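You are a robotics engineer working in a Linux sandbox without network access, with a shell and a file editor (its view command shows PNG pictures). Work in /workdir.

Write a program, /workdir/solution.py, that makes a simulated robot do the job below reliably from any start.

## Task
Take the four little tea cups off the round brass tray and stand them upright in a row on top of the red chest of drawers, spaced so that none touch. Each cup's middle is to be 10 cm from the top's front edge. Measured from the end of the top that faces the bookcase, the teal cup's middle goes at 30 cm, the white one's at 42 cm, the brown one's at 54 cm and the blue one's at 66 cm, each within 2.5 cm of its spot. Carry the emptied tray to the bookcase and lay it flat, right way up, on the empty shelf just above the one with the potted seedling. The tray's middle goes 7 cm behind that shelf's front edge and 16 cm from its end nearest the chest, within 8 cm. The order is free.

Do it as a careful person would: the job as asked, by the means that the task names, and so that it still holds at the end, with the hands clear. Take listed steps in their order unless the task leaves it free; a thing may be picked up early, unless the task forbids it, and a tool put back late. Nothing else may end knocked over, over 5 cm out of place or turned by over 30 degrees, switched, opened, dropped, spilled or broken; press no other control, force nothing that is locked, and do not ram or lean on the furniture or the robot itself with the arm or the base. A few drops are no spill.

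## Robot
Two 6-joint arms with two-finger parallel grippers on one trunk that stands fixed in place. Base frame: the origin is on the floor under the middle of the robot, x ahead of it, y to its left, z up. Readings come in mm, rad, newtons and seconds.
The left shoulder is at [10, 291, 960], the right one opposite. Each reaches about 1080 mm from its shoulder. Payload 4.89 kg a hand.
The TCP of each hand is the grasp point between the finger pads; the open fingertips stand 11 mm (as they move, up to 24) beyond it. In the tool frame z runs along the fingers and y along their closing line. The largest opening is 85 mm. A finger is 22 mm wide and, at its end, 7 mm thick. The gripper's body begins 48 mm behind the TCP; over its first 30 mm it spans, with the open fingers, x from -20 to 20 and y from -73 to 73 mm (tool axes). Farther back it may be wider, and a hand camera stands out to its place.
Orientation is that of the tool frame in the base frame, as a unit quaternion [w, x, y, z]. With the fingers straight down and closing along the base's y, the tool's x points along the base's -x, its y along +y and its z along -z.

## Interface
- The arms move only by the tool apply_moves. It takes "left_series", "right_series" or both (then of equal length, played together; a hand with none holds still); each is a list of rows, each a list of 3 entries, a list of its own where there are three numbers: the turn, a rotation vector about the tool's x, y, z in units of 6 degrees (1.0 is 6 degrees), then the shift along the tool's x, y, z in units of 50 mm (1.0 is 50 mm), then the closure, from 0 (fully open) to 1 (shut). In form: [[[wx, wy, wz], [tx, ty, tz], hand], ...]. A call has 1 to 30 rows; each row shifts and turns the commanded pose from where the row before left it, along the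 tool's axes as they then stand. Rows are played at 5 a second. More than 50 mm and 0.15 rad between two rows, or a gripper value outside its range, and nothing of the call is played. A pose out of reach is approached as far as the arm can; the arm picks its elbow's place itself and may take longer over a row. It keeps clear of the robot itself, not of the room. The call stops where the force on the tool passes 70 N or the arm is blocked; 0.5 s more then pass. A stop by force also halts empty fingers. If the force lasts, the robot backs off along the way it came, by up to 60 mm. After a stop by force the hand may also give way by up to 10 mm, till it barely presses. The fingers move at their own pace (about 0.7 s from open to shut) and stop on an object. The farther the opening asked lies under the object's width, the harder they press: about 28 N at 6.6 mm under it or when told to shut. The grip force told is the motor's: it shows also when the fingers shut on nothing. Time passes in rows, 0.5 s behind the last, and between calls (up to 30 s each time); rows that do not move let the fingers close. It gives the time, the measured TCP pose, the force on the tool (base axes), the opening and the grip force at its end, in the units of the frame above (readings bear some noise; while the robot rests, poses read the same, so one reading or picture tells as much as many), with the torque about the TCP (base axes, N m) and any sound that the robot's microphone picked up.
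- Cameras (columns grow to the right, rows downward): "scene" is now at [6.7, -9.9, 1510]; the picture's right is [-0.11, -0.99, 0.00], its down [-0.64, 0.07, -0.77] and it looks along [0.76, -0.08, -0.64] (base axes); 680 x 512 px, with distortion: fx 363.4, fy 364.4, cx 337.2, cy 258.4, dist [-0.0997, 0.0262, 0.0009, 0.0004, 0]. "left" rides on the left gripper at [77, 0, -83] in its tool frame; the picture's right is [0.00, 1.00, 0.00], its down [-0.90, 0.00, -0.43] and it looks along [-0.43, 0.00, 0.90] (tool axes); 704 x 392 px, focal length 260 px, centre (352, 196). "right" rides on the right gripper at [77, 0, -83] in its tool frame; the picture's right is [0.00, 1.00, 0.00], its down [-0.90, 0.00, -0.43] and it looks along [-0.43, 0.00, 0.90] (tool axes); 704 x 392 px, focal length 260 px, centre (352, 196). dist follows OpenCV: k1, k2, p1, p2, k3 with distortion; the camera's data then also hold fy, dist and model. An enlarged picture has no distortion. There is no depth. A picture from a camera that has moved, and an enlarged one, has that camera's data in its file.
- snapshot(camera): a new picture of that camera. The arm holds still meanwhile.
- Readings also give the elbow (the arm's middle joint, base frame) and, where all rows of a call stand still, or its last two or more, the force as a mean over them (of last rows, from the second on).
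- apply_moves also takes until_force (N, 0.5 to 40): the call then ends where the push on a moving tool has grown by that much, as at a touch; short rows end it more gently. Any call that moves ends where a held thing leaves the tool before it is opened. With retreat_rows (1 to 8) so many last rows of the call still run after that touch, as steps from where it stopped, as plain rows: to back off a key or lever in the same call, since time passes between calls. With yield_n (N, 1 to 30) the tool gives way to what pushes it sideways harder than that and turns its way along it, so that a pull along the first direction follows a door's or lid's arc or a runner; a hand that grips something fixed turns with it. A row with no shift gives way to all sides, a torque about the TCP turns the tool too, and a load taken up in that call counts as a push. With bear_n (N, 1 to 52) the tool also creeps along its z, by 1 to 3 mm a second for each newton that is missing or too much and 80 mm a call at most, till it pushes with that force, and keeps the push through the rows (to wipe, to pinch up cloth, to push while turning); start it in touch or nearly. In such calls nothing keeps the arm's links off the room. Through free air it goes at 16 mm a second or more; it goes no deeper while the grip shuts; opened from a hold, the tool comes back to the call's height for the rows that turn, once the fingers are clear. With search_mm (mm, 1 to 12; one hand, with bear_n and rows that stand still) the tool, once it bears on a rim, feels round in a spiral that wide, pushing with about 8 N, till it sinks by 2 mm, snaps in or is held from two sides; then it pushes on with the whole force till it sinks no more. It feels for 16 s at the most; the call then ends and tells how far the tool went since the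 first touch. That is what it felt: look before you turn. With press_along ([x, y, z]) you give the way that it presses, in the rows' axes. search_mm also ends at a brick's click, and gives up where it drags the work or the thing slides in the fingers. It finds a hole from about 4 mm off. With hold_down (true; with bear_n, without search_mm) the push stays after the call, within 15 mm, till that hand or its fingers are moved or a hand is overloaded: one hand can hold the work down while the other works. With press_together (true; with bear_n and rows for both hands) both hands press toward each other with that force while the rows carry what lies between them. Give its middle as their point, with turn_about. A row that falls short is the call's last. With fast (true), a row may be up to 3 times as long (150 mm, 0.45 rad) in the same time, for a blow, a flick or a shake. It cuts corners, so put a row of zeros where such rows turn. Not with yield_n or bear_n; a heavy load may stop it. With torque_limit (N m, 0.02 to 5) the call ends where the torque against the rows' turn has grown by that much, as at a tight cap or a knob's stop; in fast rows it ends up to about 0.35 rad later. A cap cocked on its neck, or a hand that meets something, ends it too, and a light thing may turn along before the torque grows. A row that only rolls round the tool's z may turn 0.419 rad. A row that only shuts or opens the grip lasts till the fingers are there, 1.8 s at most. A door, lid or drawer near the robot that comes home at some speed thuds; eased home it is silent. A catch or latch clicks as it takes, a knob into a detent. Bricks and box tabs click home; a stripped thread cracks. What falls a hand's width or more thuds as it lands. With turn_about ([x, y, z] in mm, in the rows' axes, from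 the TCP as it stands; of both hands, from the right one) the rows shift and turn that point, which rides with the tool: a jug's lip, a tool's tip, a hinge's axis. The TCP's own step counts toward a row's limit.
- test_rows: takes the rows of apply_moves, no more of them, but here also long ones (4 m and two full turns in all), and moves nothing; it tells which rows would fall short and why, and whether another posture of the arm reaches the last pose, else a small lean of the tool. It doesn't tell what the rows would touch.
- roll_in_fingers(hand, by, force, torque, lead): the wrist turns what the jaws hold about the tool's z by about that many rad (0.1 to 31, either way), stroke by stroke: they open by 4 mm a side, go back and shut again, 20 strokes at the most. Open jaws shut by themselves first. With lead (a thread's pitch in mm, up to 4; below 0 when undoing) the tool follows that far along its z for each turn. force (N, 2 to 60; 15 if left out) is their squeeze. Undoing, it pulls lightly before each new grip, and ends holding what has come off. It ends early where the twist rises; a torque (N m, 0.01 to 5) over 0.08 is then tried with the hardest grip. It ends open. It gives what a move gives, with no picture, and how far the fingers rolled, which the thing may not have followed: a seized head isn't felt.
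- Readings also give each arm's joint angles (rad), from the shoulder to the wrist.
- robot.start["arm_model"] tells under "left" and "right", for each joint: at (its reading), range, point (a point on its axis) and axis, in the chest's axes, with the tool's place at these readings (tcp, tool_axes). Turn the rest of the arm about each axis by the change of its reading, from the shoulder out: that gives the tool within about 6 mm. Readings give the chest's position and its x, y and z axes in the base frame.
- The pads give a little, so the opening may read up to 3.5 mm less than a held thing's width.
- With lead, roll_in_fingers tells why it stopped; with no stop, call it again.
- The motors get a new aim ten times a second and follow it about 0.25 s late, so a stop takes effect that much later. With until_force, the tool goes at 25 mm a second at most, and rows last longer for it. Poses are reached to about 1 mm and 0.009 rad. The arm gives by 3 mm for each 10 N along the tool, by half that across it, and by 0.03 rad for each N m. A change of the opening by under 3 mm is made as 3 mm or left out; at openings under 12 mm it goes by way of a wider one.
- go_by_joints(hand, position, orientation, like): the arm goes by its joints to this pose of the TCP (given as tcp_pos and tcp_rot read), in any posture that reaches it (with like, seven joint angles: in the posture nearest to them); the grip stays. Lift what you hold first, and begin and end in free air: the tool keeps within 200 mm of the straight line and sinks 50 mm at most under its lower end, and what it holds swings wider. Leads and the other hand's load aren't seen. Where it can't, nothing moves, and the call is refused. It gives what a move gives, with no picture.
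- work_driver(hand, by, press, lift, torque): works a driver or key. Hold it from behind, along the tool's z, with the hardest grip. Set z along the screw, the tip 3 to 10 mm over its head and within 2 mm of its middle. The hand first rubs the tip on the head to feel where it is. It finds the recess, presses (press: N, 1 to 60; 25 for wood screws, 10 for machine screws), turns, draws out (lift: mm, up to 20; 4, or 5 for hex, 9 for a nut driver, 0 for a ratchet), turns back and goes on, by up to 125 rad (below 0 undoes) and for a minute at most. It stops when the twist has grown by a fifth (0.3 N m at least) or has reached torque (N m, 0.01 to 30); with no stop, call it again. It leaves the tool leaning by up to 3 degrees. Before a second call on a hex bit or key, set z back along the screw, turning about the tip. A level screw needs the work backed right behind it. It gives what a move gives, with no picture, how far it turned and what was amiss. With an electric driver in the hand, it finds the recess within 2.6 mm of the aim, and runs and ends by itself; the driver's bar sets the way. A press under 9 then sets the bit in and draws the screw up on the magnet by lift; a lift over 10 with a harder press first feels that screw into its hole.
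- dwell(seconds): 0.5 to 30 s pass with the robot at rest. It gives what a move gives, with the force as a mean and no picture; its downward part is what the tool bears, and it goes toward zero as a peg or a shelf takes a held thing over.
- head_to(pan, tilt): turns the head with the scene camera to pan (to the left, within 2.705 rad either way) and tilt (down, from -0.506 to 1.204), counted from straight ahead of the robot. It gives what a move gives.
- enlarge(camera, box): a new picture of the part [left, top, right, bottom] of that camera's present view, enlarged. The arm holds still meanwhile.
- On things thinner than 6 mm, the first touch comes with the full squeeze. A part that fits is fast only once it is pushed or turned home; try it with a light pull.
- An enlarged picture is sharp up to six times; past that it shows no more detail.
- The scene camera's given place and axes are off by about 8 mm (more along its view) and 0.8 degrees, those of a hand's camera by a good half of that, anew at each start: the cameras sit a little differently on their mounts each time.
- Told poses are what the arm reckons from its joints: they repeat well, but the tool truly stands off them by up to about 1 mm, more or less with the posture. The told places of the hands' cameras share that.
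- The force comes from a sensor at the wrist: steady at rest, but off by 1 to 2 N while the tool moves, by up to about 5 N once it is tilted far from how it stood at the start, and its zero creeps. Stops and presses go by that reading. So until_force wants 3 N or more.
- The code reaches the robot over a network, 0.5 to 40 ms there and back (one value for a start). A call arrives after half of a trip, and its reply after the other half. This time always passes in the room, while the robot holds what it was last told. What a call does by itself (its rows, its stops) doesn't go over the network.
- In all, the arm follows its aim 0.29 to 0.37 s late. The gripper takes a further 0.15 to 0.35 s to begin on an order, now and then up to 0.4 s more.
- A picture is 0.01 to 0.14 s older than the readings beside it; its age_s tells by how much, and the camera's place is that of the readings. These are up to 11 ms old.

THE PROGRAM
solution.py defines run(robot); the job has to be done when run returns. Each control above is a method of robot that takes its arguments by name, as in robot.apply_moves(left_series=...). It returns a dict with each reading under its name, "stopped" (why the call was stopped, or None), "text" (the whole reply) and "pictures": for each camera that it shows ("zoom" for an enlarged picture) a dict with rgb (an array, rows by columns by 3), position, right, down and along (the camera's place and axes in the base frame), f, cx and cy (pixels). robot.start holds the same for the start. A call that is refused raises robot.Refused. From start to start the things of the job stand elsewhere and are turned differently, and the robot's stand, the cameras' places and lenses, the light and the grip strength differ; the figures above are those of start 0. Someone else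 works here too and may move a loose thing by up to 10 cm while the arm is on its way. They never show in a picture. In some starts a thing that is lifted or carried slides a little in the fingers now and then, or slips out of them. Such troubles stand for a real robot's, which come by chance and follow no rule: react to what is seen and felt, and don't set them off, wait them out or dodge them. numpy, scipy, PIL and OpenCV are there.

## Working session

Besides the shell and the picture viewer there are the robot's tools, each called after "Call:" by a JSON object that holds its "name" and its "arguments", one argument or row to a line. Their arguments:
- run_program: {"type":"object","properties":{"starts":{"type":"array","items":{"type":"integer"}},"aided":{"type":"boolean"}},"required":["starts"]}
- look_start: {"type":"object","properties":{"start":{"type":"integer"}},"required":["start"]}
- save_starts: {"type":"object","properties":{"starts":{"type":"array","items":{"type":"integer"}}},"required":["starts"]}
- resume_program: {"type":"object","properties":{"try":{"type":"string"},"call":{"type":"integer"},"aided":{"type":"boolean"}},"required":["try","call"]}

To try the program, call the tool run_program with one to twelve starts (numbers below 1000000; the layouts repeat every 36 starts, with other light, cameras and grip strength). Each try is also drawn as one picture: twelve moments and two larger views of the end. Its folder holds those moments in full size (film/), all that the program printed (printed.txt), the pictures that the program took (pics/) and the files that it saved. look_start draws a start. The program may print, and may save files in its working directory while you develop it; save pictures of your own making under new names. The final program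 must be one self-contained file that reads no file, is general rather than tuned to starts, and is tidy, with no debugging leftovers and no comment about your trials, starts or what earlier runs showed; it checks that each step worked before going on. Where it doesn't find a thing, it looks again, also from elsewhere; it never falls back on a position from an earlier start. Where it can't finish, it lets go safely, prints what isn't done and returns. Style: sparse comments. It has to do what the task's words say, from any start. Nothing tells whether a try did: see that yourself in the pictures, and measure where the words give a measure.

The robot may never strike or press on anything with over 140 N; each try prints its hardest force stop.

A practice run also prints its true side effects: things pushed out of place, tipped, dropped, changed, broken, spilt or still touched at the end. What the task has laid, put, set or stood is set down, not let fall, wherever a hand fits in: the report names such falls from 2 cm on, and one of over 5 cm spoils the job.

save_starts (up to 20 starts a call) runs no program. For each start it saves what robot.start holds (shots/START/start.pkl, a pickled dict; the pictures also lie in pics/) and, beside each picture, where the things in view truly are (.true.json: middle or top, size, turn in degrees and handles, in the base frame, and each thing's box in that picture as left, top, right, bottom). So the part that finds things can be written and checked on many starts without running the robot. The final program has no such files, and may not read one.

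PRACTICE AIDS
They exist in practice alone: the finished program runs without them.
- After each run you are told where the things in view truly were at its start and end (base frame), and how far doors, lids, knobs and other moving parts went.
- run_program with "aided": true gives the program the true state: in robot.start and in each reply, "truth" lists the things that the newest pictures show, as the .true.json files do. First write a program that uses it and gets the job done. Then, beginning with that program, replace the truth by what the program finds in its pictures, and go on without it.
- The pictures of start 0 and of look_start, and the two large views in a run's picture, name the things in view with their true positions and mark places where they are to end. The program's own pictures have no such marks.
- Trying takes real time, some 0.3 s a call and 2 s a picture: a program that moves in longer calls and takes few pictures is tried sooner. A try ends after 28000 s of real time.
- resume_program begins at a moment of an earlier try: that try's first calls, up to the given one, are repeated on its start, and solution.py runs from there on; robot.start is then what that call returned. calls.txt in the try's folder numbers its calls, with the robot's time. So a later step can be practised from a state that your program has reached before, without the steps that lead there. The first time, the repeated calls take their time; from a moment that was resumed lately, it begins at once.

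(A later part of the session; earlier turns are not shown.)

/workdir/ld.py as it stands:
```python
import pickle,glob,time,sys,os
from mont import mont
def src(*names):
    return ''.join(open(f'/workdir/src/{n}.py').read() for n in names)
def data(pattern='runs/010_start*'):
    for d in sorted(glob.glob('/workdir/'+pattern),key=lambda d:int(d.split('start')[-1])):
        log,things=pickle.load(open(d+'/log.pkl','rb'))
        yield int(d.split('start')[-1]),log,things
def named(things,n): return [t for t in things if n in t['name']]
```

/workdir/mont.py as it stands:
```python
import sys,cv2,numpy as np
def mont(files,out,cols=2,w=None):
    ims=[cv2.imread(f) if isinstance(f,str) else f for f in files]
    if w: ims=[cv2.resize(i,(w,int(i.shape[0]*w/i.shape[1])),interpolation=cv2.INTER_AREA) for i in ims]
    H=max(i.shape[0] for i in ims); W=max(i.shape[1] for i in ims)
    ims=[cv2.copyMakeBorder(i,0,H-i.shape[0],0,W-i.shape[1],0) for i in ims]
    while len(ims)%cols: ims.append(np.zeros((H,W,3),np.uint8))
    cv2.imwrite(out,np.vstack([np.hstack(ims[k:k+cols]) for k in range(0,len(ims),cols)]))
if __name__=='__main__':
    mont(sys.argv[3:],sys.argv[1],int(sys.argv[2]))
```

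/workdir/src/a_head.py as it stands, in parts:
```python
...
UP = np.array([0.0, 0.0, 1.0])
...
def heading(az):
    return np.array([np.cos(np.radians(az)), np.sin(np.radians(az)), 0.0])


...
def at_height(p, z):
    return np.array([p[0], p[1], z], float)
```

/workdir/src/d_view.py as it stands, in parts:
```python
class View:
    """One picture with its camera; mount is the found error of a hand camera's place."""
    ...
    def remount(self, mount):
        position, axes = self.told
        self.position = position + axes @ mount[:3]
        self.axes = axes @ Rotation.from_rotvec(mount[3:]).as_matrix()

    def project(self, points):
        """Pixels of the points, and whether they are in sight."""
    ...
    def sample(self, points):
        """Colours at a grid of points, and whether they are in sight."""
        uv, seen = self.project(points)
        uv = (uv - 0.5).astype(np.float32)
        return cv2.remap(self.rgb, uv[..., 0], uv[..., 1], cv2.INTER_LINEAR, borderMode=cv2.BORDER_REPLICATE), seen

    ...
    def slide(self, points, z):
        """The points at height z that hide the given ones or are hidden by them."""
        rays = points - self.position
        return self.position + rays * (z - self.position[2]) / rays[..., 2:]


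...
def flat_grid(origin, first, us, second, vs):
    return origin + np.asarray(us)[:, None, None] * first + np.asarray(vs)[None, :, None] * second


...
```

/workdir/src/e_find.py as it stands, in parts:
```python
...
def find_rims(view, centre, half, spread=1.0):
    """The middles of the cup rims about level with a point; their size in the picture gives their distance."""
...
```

Call:
{"name": "run_program", "arguments": {
  "starts": [0,14],
  "aided": true
}}

```text
start 0: the program ran to its end; ended at 292 s after 168 calls; force stops 0; side effects: none; picture: runs/011_start0/film.png
truly, at the start (base frame, mm): tea cup middle [646.0, -76.0, 976.0], turned 90.0 degrees; apothecary chest top top [817.0, 250.0, 950.0], turned -90.0 degrees; tea cup middle [655.0, -150.0, 976.0], turned 90.0 degrees; tea cup middle [730.0, -55.0, 976.0], turned 90.0 degrees; tea cup middle [740.0, -140.0, 976.0], turned 90.0 degrees; offering tray middle [707.0, -120.0, 959.0], turned 90.0 degrees; bookcase fourth shelf top [842.0, -690.0, 1140.0], turned -90.0 degrees
truly, at the end (base frame, mm): tea cup middle [739.0, 419.0, 971.0], turned 90.0 degrees; apothecary chest top top [817.0, 250.0, 950.0], turned -90.0 degrees; tea cup middle [736.0, 301.0, 971.0], turned 80.0 degrees; tea cup middle [739.0, 179.0, 971.0], turned 89.0 degrees; tea cup middle [739.0, 59.0, 971.0], turned 101.0 degrees; offering tray middle [779.0, -475.0, 1149.0], turned 78.0 degrees
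truly, parts that move: apothecary chest odds drawer slides from 0 (shut) to 230 (open) mm: 0 at the start, 0 to 0 on the way, 0 at the end; apothecary chest gifts drawer slides from 0 (shut) to 230 (open) mm: 0 at the start, 0 to 0 on the way, 0 at the end; apothecary chest keys drawer slides from 0 (shut) to 230 (open) mm: 0 at the start, 0 to 0 on the way, 0 at the end; apothecary chest tickets drawer slides from 0 (shut) to 230 (open) mm: 0 at the start, 0 to 0 on the way, 0 at the end; apothecary chest polish drawer slides from 0 (shut) to 230 (open) mm: 0 at the start, 0 to 0 on the way, 0 at the end; apothecary chest letters drawer slides from 0 (shut) to 230 (open) mm: 0 at the start, 0 to 0 on the way, 0 at the end; apothecary chest resins drawer slides from 0 (shut) to 230 (open) mm: 0 at the start, 0 to 0 on the way, 0 at the end
Done.

start 14: the program ran to its end; ended at 295 s after 183 calls; force stops 0; side effects: none; picture: runs/011_start14/film.png
truly, at the start (base frame, mm): tea cup middle [752.0, -182.0, 976.0], turned 23.0 degrees; apothecary chest top top [817.0, 150.0, 950.0], turned -90.0 degrees; tea cup middle [687.0, -218.0, 976.0], turned 23.0 degrees; tea cup middle [804.0, -251.0, 976.0], turned 23.0 degrees; tea cup middle [729.0, -293.0, 976.0], turned 23.0 degrees; offering tray middle [735.0, -255.0, 959.0], turned 23.0 degrees; bookcase fourth shelf top [842.0, -790.0, 1140.0], turned -90.0 degrees
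truly, at the end (base frame, mm): tea cup middle [734.0, 319.0, 971.0], turned 22.0 degrees; apothecary chest top top [817.0, 150.0, 950.0], turned -90.0 degrees; tea cup middle [736.0, 197.0, 971.0], turned 23.0 degrees; tea cup middle [735.0, 79.0, 971.0], turned 118.0 degrees; tea cup middle [737.0, -44.0, 971.0], turned 23.0 degrees; offering tray middle [774.0, -570.0, 1149.0], turned 10.0 degrees
truly, parts that move: apothecary chest odds drawer slides from 0 (shut) to 230 (open) mm: 0 at the start, 0 to 0 on the way, 0 at the end; apothecary chest gifts drawer slides from 0 (shut) to 230 (open) mm: 0 at the start, 0 to 0 on the way, 0 at the end; apothecary chest keys drawer slides from 0 (shut) to 230 (open) mm: 0 at the start, 0 to 0 on the way, 0 at the end; apothecary chest polish drawer slides from 0 (shut) to 230 (open) mm: 0 at the start, 0 to 0 on the way, 0 at the end; apothecary chest letters drawer slides from 0 (shut) to 230 (open) mm: 0 at the start, 0 to 0 on the way, 0 at the end; apothecary chest tickets drawer slides from 0 (shut) to 230 (open) mm: 0 at the start, 0 to 0 on the way, 0 at the end; apothecary chest resins drawer slides from 0 (shut) to 230 (open) mm: 0 at the start, 0 to 0 on the way, 0 at the end; apothecary chest holders drawer slides from 0 (shut) to 230 (open) mm: 0 at the start, 0 to 0 on the way, 0 at the end
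Done.
```

```bash
cd /workdir && for s in 0 14; do grep '^#' runs/011_start$s/dev.txt | grep -v "^# seen {" | sed 's/array//g; s/np.float64//g' | cut -c1-230; done; grep -E "draw_tray|carry_tray|set_down" runs/011_start14/dev.txt | cut -c1-220
```

```text
# mounts {'scene': ([ 3.2, -3.8, -0.2,  0. ,  0. , -0. ]), 'left': ([-2.5, -1.7, 12. ,  0. , -0. ,  0. ]), 'right': ([0., 0., 0., 0., 0., 0.])} res 2.93 0.66 6
# chest [ 640.4 -239.   950.3] 0.14 344.0 12
# chest err [1.4 1.  0.3]
# seen err {'teal': ([1.1, 1.4]), 'blue': ([2.3, 0.2]), 'brown': ([2.2, 1.5]), 'white': ([1.5, 0.2])} [0.7 1.1]
# shelf [ 81.2 -75.8 180.4] [0.74, 0.58] res [((2.93), 6), ((1.04), 6)]
# shelf err [11.6 -4.8 -9.3]
# seen err {'teal': ([-3.7,  0.8]), 'blue': ([-1.8, -0.4]), 'brown': ([-2.3,  1. ]), 'white': ([-3. , -0.7])} [-3.9  0.5]
# move Move(colour='white', hand='left', pick=Pose(p=([727. , -55.7, 993.3]), az=-120, tilt=0, roll=0.0), drop=Pose(p=([739.4, 181.3, 988.3]), az=-120, tilt=0, roll=0.0))
# seen err {'blue': ([-1.8, -0.3]), 'teal': ([-3.8,  0.9]), 'brown': ([-2.4,  1.1]), 'white': ([-2.3, -1.3])} [-4.   0.5]
# move Move(colour='blue', hand='left', pick=Pose(p=([644.2, -76.3, 993.3]), az=-100, tilt=0, roll=0.0), drop=Pose(p=([738.9, 421.3, 988.3]), az=-100, tilt=0, roll=0.0))
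# seen err {'teal': ([-3.8,  0.8]), 'brown': ([-2.4,  1. ]), 'white': ([-2.2, -1.3]), 'blue': ([-2.3, -2.1])} [-4.   0.4]
# move Move(colour='brown', hand='left', pick=Pose(p=([ 652.6, -149. ,  993.3]), az=-180, tilt=0, roll=0.0), drop=Pose(p=([739.1, 301.3, 988.3]), az=170, tilt=0, roll=0.0))
# seen err {'teal': ([-3.8,  0.9]), 'white': ([-2.3, -1.3]), 'blue': ([-2.5, -2.2]), 'brown': ([-2.2, -0.4])} [-4.   0.5]
# move Move(colour='teal', hand='left', pick=Pose(p=([ 736.7, -140. ,  993.4]), az=-60, tilt=12, roll=0.0), drop=Pose(p=([740.4,  60.5, 988.4]), az=-50, tilt=12, roll=0.0))
# seen err {'teal': ([-1.7,  0.8]), 'white': ([-2.2, -1.3]), 'blue': ([-2.3, -2.1]), 'brown': ([-1.9, -0.3])} [-4.   0.4]
# move None
# tray err [0.5 1.1]
# tray err [14.  -6.1]
# seen err {'teal': ([-1.9,  0.7]), 'white': ([-2.3, -1.4]), 'blue': ([-2.3, -2.1]), 'brown': ([-2. , -0.3])} [14.  -6.1]
# move None
# cpu 13 sim 291.7 calls 168 pics 56
# mounts {'scene': ([-1.6,  1.3, -0.2, -0. , -0. ,  0. ]), 'left': ([ 3.1,  1.2,  4. ,  0. ,  0. , -0. ]), 'right': ([0., 0., 0., 0., 0., 0.])} res 0.7 0.21 6
# chest [ 635.4 -341.6  948.3] 0.08 352.0 0
# chest err [-3.6 -1.6 -1.7]
# seen err {'blue': ([0. , 2.3]), 'teal': ([1. , 0.8]), 'white': ([1.8, 1.4]), 'brown': ([-0.1,  1.1])} [-1.3  1.6]
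# shelf [ 81.1 -67.9 189.3] [0.75, 0.52] res [((0.7), 6), ((0.92), 6)]
# shelf err [ 6.5  0.5 -2.4]
# seen err {'blue': ([-0.6,  1.6]), 'teal': ([1.1, 0.3]), 'white': ([1.3, 0.9]), 'brown': ([-0.4,  0.4])} [-1.5  0.9]
# move Move(colour='blue', hand='left', pick=Pose(p=([ 753.3, -180.7,  991.7]), az=-10, tilt=22, roll=0.0), drop=Pose(p=([736.3, 318.2, 986.7]), az=-10, tilt=22, roll=0.0))
# seen err {'teal': ([1.2, 0.4]), 'white': ([1.4, 1. ]), 'brown': ([-0.3,  0.4]), 'blue': ([-0.4,  0.6])} [-1.7  0.9]
# move Move(colour='brown', hand='left', pick=Pose(p=([ 687.3, -218.7,  991.5]), az=120, tilt=-15, roll=0.0), drop=Pose(p=([735.3, 197.4, 986.5]), az=120, tilt=-15, roll=0.0))
# seen err {'teal': ([1.1, 0.3]), 'white': ([1.5, 1. ]), 'blue': ([-0.4,  0.7]), 'brown': ([1. , 0.4])} [-1.6  0.8]
# move Move(colour='teal', hand='left', pick=Pose(p=([ 731.6, -295.2,  992.2]), az=120, tilt=-35, roll=0.0), drop=Pose(p=([736.4, -43.9, 987.2]), az=120, tilt=-35, roll=0.0))
# seen err {'white': ([1.2, 1. ]), 'teal': ([0.7, 0.5]), 'blue': ([-0.3,  0.7]), 'brown': ([1.1, 0.4])} [-1.8  0.9]
# move Move(colour='white', hand='right', pick=Pose(p=([ 804.7, -252.8,  992.2]), az=80, tilt=-35, roll=0.0), drop=Pose(p=([737.7,  78.6, 987.2]), az=-180, tilt=-35, roll=0.0))
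# seen err {'teal': ([0.7, 0.5]), 'white': ([0.6, 0.8]), 'blue': ([-0. ,  0.7]), 'brown': ([1.1, 0.3])} [-1.5  0.9]
# move None
# tray err [0.7 0.1]
# seen err {'teal': ([0.6, 0.4]), 'white': ([0.5, 0.8]), 'blue': ([-0.5,  0.7]), 'brown': ([1. , 0.4])} [-0.9  0.7]
# move None
# tray err [ 0.5 -0.9]
# tray err [ 2.3 -0.9]
# seen err {'teal': ([0.6, 0.4]), 'white': ([0.5, 0.7]), 'blue': ([-0.3,  0.6]), 'brown': ([1. , 0.4])} [ 2.3 -0.9]
# move None
# cpu 14 sim 294.5 calls 183 pics 62
75 112.3 left 9 ['move_cup', 'set_down', 'line'] [736.7, 318.4, 996.3] F [0.3, -0.2, -0.1] T [0.04, 0.07, 0.06] w 60.1 27.1  
76 114.2 left 9 ['move_cup', 'set_down', 'line'] [736.4, 318.2, 987.4] F [0.2, -0.4, 0.1] T [0.07, 0.02, 0.05] w 60.1 27.2 stopped in row 7 (left hand): the force on the tool changed by as much as was asked; the commande
77 115.4 left 1 ['move_cup', 'set_down', 'jaws'] [736.4, 318.2, 987.4] F [0.1, -0.6, 0.4] T [0.12, 0.05, 0.08] w 85.1 0.0  
96 145.4 left 10 ['move_cup', 'set_down', 'line'] [735.6, 197.6, 996.5] F [0.1, 0.1, -0.3] T [0.01, 0.0, 0.03] w 60.7 30.5  
97 147.3 left 9 ['move_cup', 'set_down', 'line'] [735.4, 197.4, 987.1] F [0.2, -0.4, 0.5] T [0.09, -0.02, 0.04] w 60.7 30.8 stopped in row 7 (left hand): the force on the tool changed by as much as was asked; the command
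98 148.7 left 1 ['move_cup', 'set_down', 'jaws'] [735.4, 197.5, 987.0] F [0.1, -0.2, -0.1] T [0.04, -0.01, 0.02] w 85.1 0.1  
117 178.5 left 9 ['move_cup', 'set_down', 'line'] [735.7, -44.1, 996.5] F [0.0, -0.2, -0.4] T [0.05, -0.03, 0.03] w 60.7 30.2  
118 180.4 left 9 ['move_cup', 'set_down', 'line'] [736.7, -44.0, 988.0] F [0.0, -0.5, 0.9] T [0.1, -0.05, 0.08] w 60.7 29.9 stopped in row 7 (left hand): the force on the tool changed by as much as was asked; the command
119 181.9 left 1 ['move_cup', 'set_down', 'jaws'] [736.7, -44.0, 988.0] F [0.0, -0.4, 0.3] T [0.11, -0.03, 0.06] w 85.1 0.1  
138 215.2 right 9 ['move_cup', 'set_down', 'line'] [737.9, 78.8, 997.5] F [0.5, -1.6, -1.0] T [0.18, 0.07, 0.15] w 58.7 23.6  
139 217.0 right 9 ['move_cup', 'set_down', 'line'] [737.2, 78.9, 988.4] F [0.5, -1.3, 0.6] T [0.14, 0.1, 0.13] w 58.7 23.8 stopped in row 7 (right hand): the force on the tool changed by as much as was asked; the command
140 218.2 right 1 ['move_cup', 'set_down', 'jaws'] [737.2, 78.8, 988.4] F [0.2, -1.1, 0.1] T [0.12, 0.08, 0.11] w 85.1 0.0  
150 235.8 right 14 ['draw_tray', 'travel'] [663.9, -253.9, 1066.5] F [0.2, -0.9, -0.6] T [0.09, 0.02, 0.02] w 39.9 0.0  
152 237.8 right 2 ['draw_tray', 'line'] [665.3, -254.1, 999.6] F [-0.4, -0.5, -1.0] T [0.06, -0.08, 0.03] w 39.9 0.1  
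153 240.1 right 11 ['draw_tray', 'line'] [665.7, -254.9, 978.8] F [0.4, -0.4, -0.3] T [0.04, 0.06, 0.02] w 39.9 0.0 stopped in row 9 (right hand): the force on the tool changed by as much as was asked; the commanded pose
154 240.9 right 1 ['draw_tray', 'line'] [665.9, -254.9, 982.1] F [0.1, -1.2, -0.1] T [0.15, 0.04, 0.02] w 39.9 0.1  
155 243.9 right 12 ['draw_tray', 'line'] [606.6, -254.3, 982.6] F [2.6, 0.6, 2.8] T [-0.05, -0.04, -0.02] w 40.3 0.4  
156 244.8 right 1 ['draw_tray', 'line'] [613.2, -255.7, 980.4] F [-0.4, -0.9, -0.4] T [0.1, -0.05, 0.01] w 39.9 0.0  
157 245.8 right 2 ['draw_tray', 'line'] [615.0, -254.7, 1052.3] F [0.0, -0.8, -1.3] T [0.09, -0.02, 0.02] w 39.9 0.0  
165 258.6 right 23 ['carry_tray', 'travel'] [536.7, -256.1, 1056.5] F [1.1, -0.1, -0.7] T [0.0, 0.08, 0.03] w 39.9 0.0  
167 260.7 right 5 ['carry_tray', 'line'] [537.9, -256.2, 979.1] F [1.5, -0.6, -0.3] T [0.03, 0.15, 0.11] w 39.9 0.1  
168 263.8 right 11 ['carry_tray', 'line'] [595.3, -256.2, 959.0] F [0.5, -0.1, -0.8] T [-0.02, 0.02, 0.05] w 39.9 0.0  
169 265.6 right 1 ['carry_tray', 'jaws'] [595.5, -256.2, 958.6] F [1.2, 0.0, 1.4] T [-0.1, 0.29, 0.08] w 9.9 32.1  
170 267.2 right 5 ['carry_tray', 'carry'] [594.6, -256.2, 982.9] F [1.2, -0.3, -6.1] T [0.01, 0.48, 0.08] w 9.9 32.3  
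171 273.8 right 30 ['carry_tray', 'carry'] [492.2, -398.1, 1197.7] F [2.4, -0.9, -6.1] T [0.19, 0.52, -0.01] w 9.9 32.6  
172 278.3 right 19 ['carry_tray', 'carry'] [679.4, -549.0, 1198.0] F [1.3, -1.1, -5.8] T [0.16, 0.51, 0.15] w 9.9 32.6  
173 280.5 right 8 ['carry_tray', 'set_down', 'line'] [678.3, -549.2, 1157.7] F [1.4, -0.9, -5.4] T [0.12, 0.57, 0.11] w 9.9 32.2  
174 282.3 right 9 ['carry_tray', 'set_down', 'line'] [678.9, -549.8, 1148.4] F [1.3, -0.9, -3.3] T [-0.05, 0.42, 0.08] w 9.9 32.2 stopped in row 6 (right hand): the force on the tool changed by as much as was asked; the 
175 283.5 right 1 ['carry_tray', 'set_down', 'jaws'] [678.8, -549.8, 1148.4] F [1.6, -0.9, -1.2] T [0.01, 0.02, 0.11] w 40.3 0.0  
176 285.1 right 5 ['carry_tray', 'line'] [614.8, -535.6, 1172.1] F [1.9, -1.0, -1.2] T [0.05, 0.02, 0.11] w 40.3 0.1  
177 286.4 right 3 ['carry_tray', 'travel'] [615.1, -536.4, 1273.0] F [1.0, -1.2, -1.7] T [0.0, -0.09, 0.15] w 40.3 0.1  
```

View /workdir/runs/011_start14/film.png

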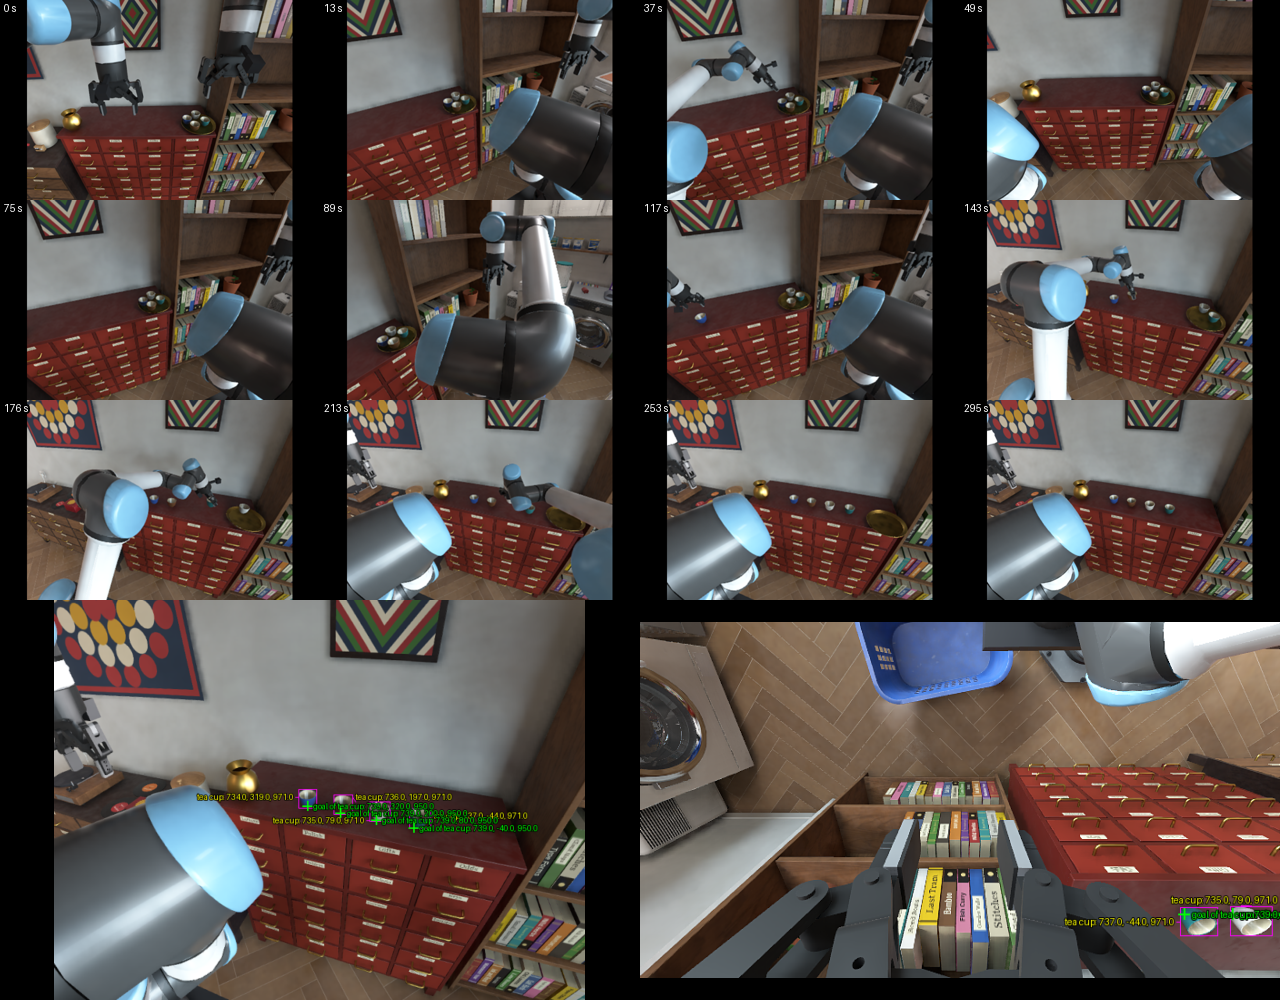

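```bash
cd /workdir && cat > dl.py <<'EOF'
from ld import *
exec(src('a_head','b_arm','c_move','d_view','e_find','f_eyes','g_plan','h_job'))
np.set_printoptions(precision=1,suppress=True,linewidth=200)
X,Y=heading(0),heading(90)
class P:
    def __init__(s,rec):
        s.n,s.cam,s.kind,s.who,s.pic,s.th,s.mounts,s.open=rec
        s.pic=dict(s.pic,rgb=cv2.imdecode(s.pic['rgb'],-1))
    def view(s,mount=None): return View(s.pic,s.open,s.mounts[s.cam] if mount is None else mount)
    def bgr(s): return cv2.cvtColor(s.pic['rgb'][...,:3],cv2.COLOR_RGB2BGR)
    def cups(s): return np.array([at_height(t['centre'],t['foot_top_z'][1]) for t in named(s.th,'tea cup')])
def load(run): return [P(r) for r in pickle.load(open(f'/workdir/runs/{run}/pics.pkl','rb'))]
def corner_of(ps): return np.array([t for p in ps for t in named(p.th,'chest top')][0]['top'])+[-178,-490,0.]
EOF
cat > t10.py <<'EOF'
from dl import *
ps=load(sys.argv[1]); ims=[]
for cam in ('left','right'):
    z=[p for p in ps if p.cam==cam and p.kind=='enlarge']
    cups=z[0].cups(); obs=[]
    for p in z:
        v=p.view(np.zeros(6)); r=v.slide(np.array(find_rims(v,cups.mean(0),135,1.12)),998)
        r=r[linear_sum_assignment(cdist(cups,r))[1]]; obs.append((v,v.project(r)[0])); ims.append(p.bgr())
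    def res(x):
        out=[]
        for v,px in obs:
            v.remount(x[:6]); out.append((v.project(cups+x[6:].reshape(4,3))[0]-px)*250/v.focal)
        return np.r_[np.ravel(out),x[6:]/2]
    r=least_squares(res,np.zeros(18),x_scale='jac'); print(cam,r.x[:3],np.degrees(r.x[3:6]),r.x[6:]); print(r.fun[:-12].reshape(-1,8)); print([(p.pic['age_s'],p.pic['rgb'].shape) for p in z])
mont(ims,'pics/m.png',5,w=380)
EOF
python3 t10.py 011_start0
```

```text
left [-2.4 -1.   8.5] [ 0.4 -0.  -0.1] [ 1.7  0.6 -0.5  1.3  0.8  0.3  1.6  1.5  1.1  2.   1.2  0.2]
[[ 0.6  0.6  0.3  0.1  0.3  0.7 -0.1  0.5]
 [-0.4 -0.3  0.5 -0.3 -0.2 -0.5  0.1 -0.5]
 [ 0.   0.6  0.  -0.1 -0.3  0.7 -0.4  0.1]
 [-0.1 -0.4 -0.1 -0.1 -0.2 -0.4  0.3 -0.9]
 [-0.4  0.2  0.6  0.2 -0.1  0.  -0.4 -0.1]]
[(0.085, (392, 704, 3)), (0.101, (392, 704, 3)), (0.096, (392, 704, 3)), (0.108, (392, 704, 3)), (0.103, (392, 704, 3))]
right [-2.2 -0.7 -1.6] [-0.6  0.1 -0.2] [ 0.4 -0.2 -2.   0.2 -0.2 -1.5  0.5  0.5 -0.7  0.2  0.3 -1.1]
[[-0.1 -0.1 -0.  -0.4 -0.  -0.3 -0.1 -0.2]
 [-0.3  0.3  0.3  0.4 -0.2  0.3 -0.4  0. ]
 [ 0.3 -0.4  0.3 -0.   0.2 -0.3  0.2 -0.2]
 [ 0.3  0.2  0.2  0.1  0.1  0.2  0.2 -0. ]
 [-0.2  0.2  0.1  0.2 -0.3 -0.1 -0.6  0.2]]
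[(0.102, (392, 704, 3)), (0.096, (392, 704, 3)), (0.091, (392, 704, 3)), (0.097, (392, 704, 3)), (0.092, (392, 704, 3))]
```

View /workdir/pics/m.png

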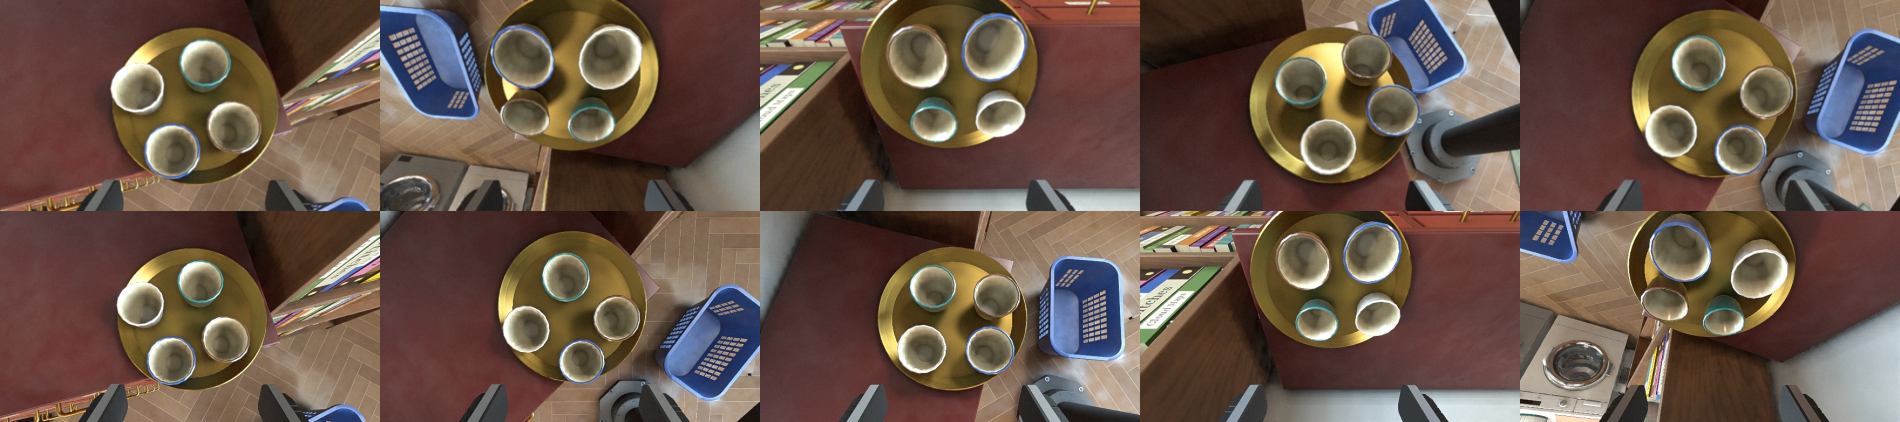

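```bash
cd /workdir && cat > t11.py <<'EOF'
from dl import *
ims=[]
for run in sys.argv[1:]:
    ps=load(run); c=corner_of(ps)
    sh=[p for p in ps if p.kind=='snapshot' and ('survey_shelf' in p.who[-2:]) and 'calibrate' not in p.who]
    print([(p.n,p.cam,p.who) for p in sh], [t for p in ps for t in named(p.th,'shelf')][0])
    for p in sh:
        v=p.view()
        g=flat_grid(c+[76,-70,190],UP,np.arange(60,-60,-0.5),-Y,np.arange(-80,300,0.5))
        rgb,seen=v.sample(g); im=cv2.cvtColor((rgb*1.4).clip(0,255).astype(np.uint8),cv2.COLOR_RGB2BGR)
        for r in (120,160): im[r,::8]=(0,0,255)
        for r in (120,160): im[::8,r]=(0,0,255)
        ims.append(im)
n=len(ims)//2
mont([ims[i+k*n] for i in range(n) for k in range(2)],'pics/m.png',2)
EOF
python3 t11.py 011_start0 011_start14
```

```text
[(55, 'scene', ['new', 'survey_shelf', 'look']), (57, 'right', ['new', 'survey_shelf', 'look']), (59, 'right', ['new', 'survey_shelf', 'look']), (61, 'right', ['new', 'survey_shelf', 'look'])] {'name': 'bookcase fourth shelf', 'top': [842.0, -690.0, 1140.0], 'size': [740.0, 250.0], 'yaw': -90.0}
[(55, 'scene', ['new', 'survey_shelf', 'look']), (57, 'right', ['new', 'survey_shelf', 'look']), (59, 'right', ['new', 'survey_shelf', 'look']), (61, 'right', ['new', 'survey_shelf', 'look'])] {'name': 'bookcase fourth shelf', 'top': [842.0, -790.0, 1140.0], 'size': [740.0, 250.0], 'yaw': -90.0}
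```

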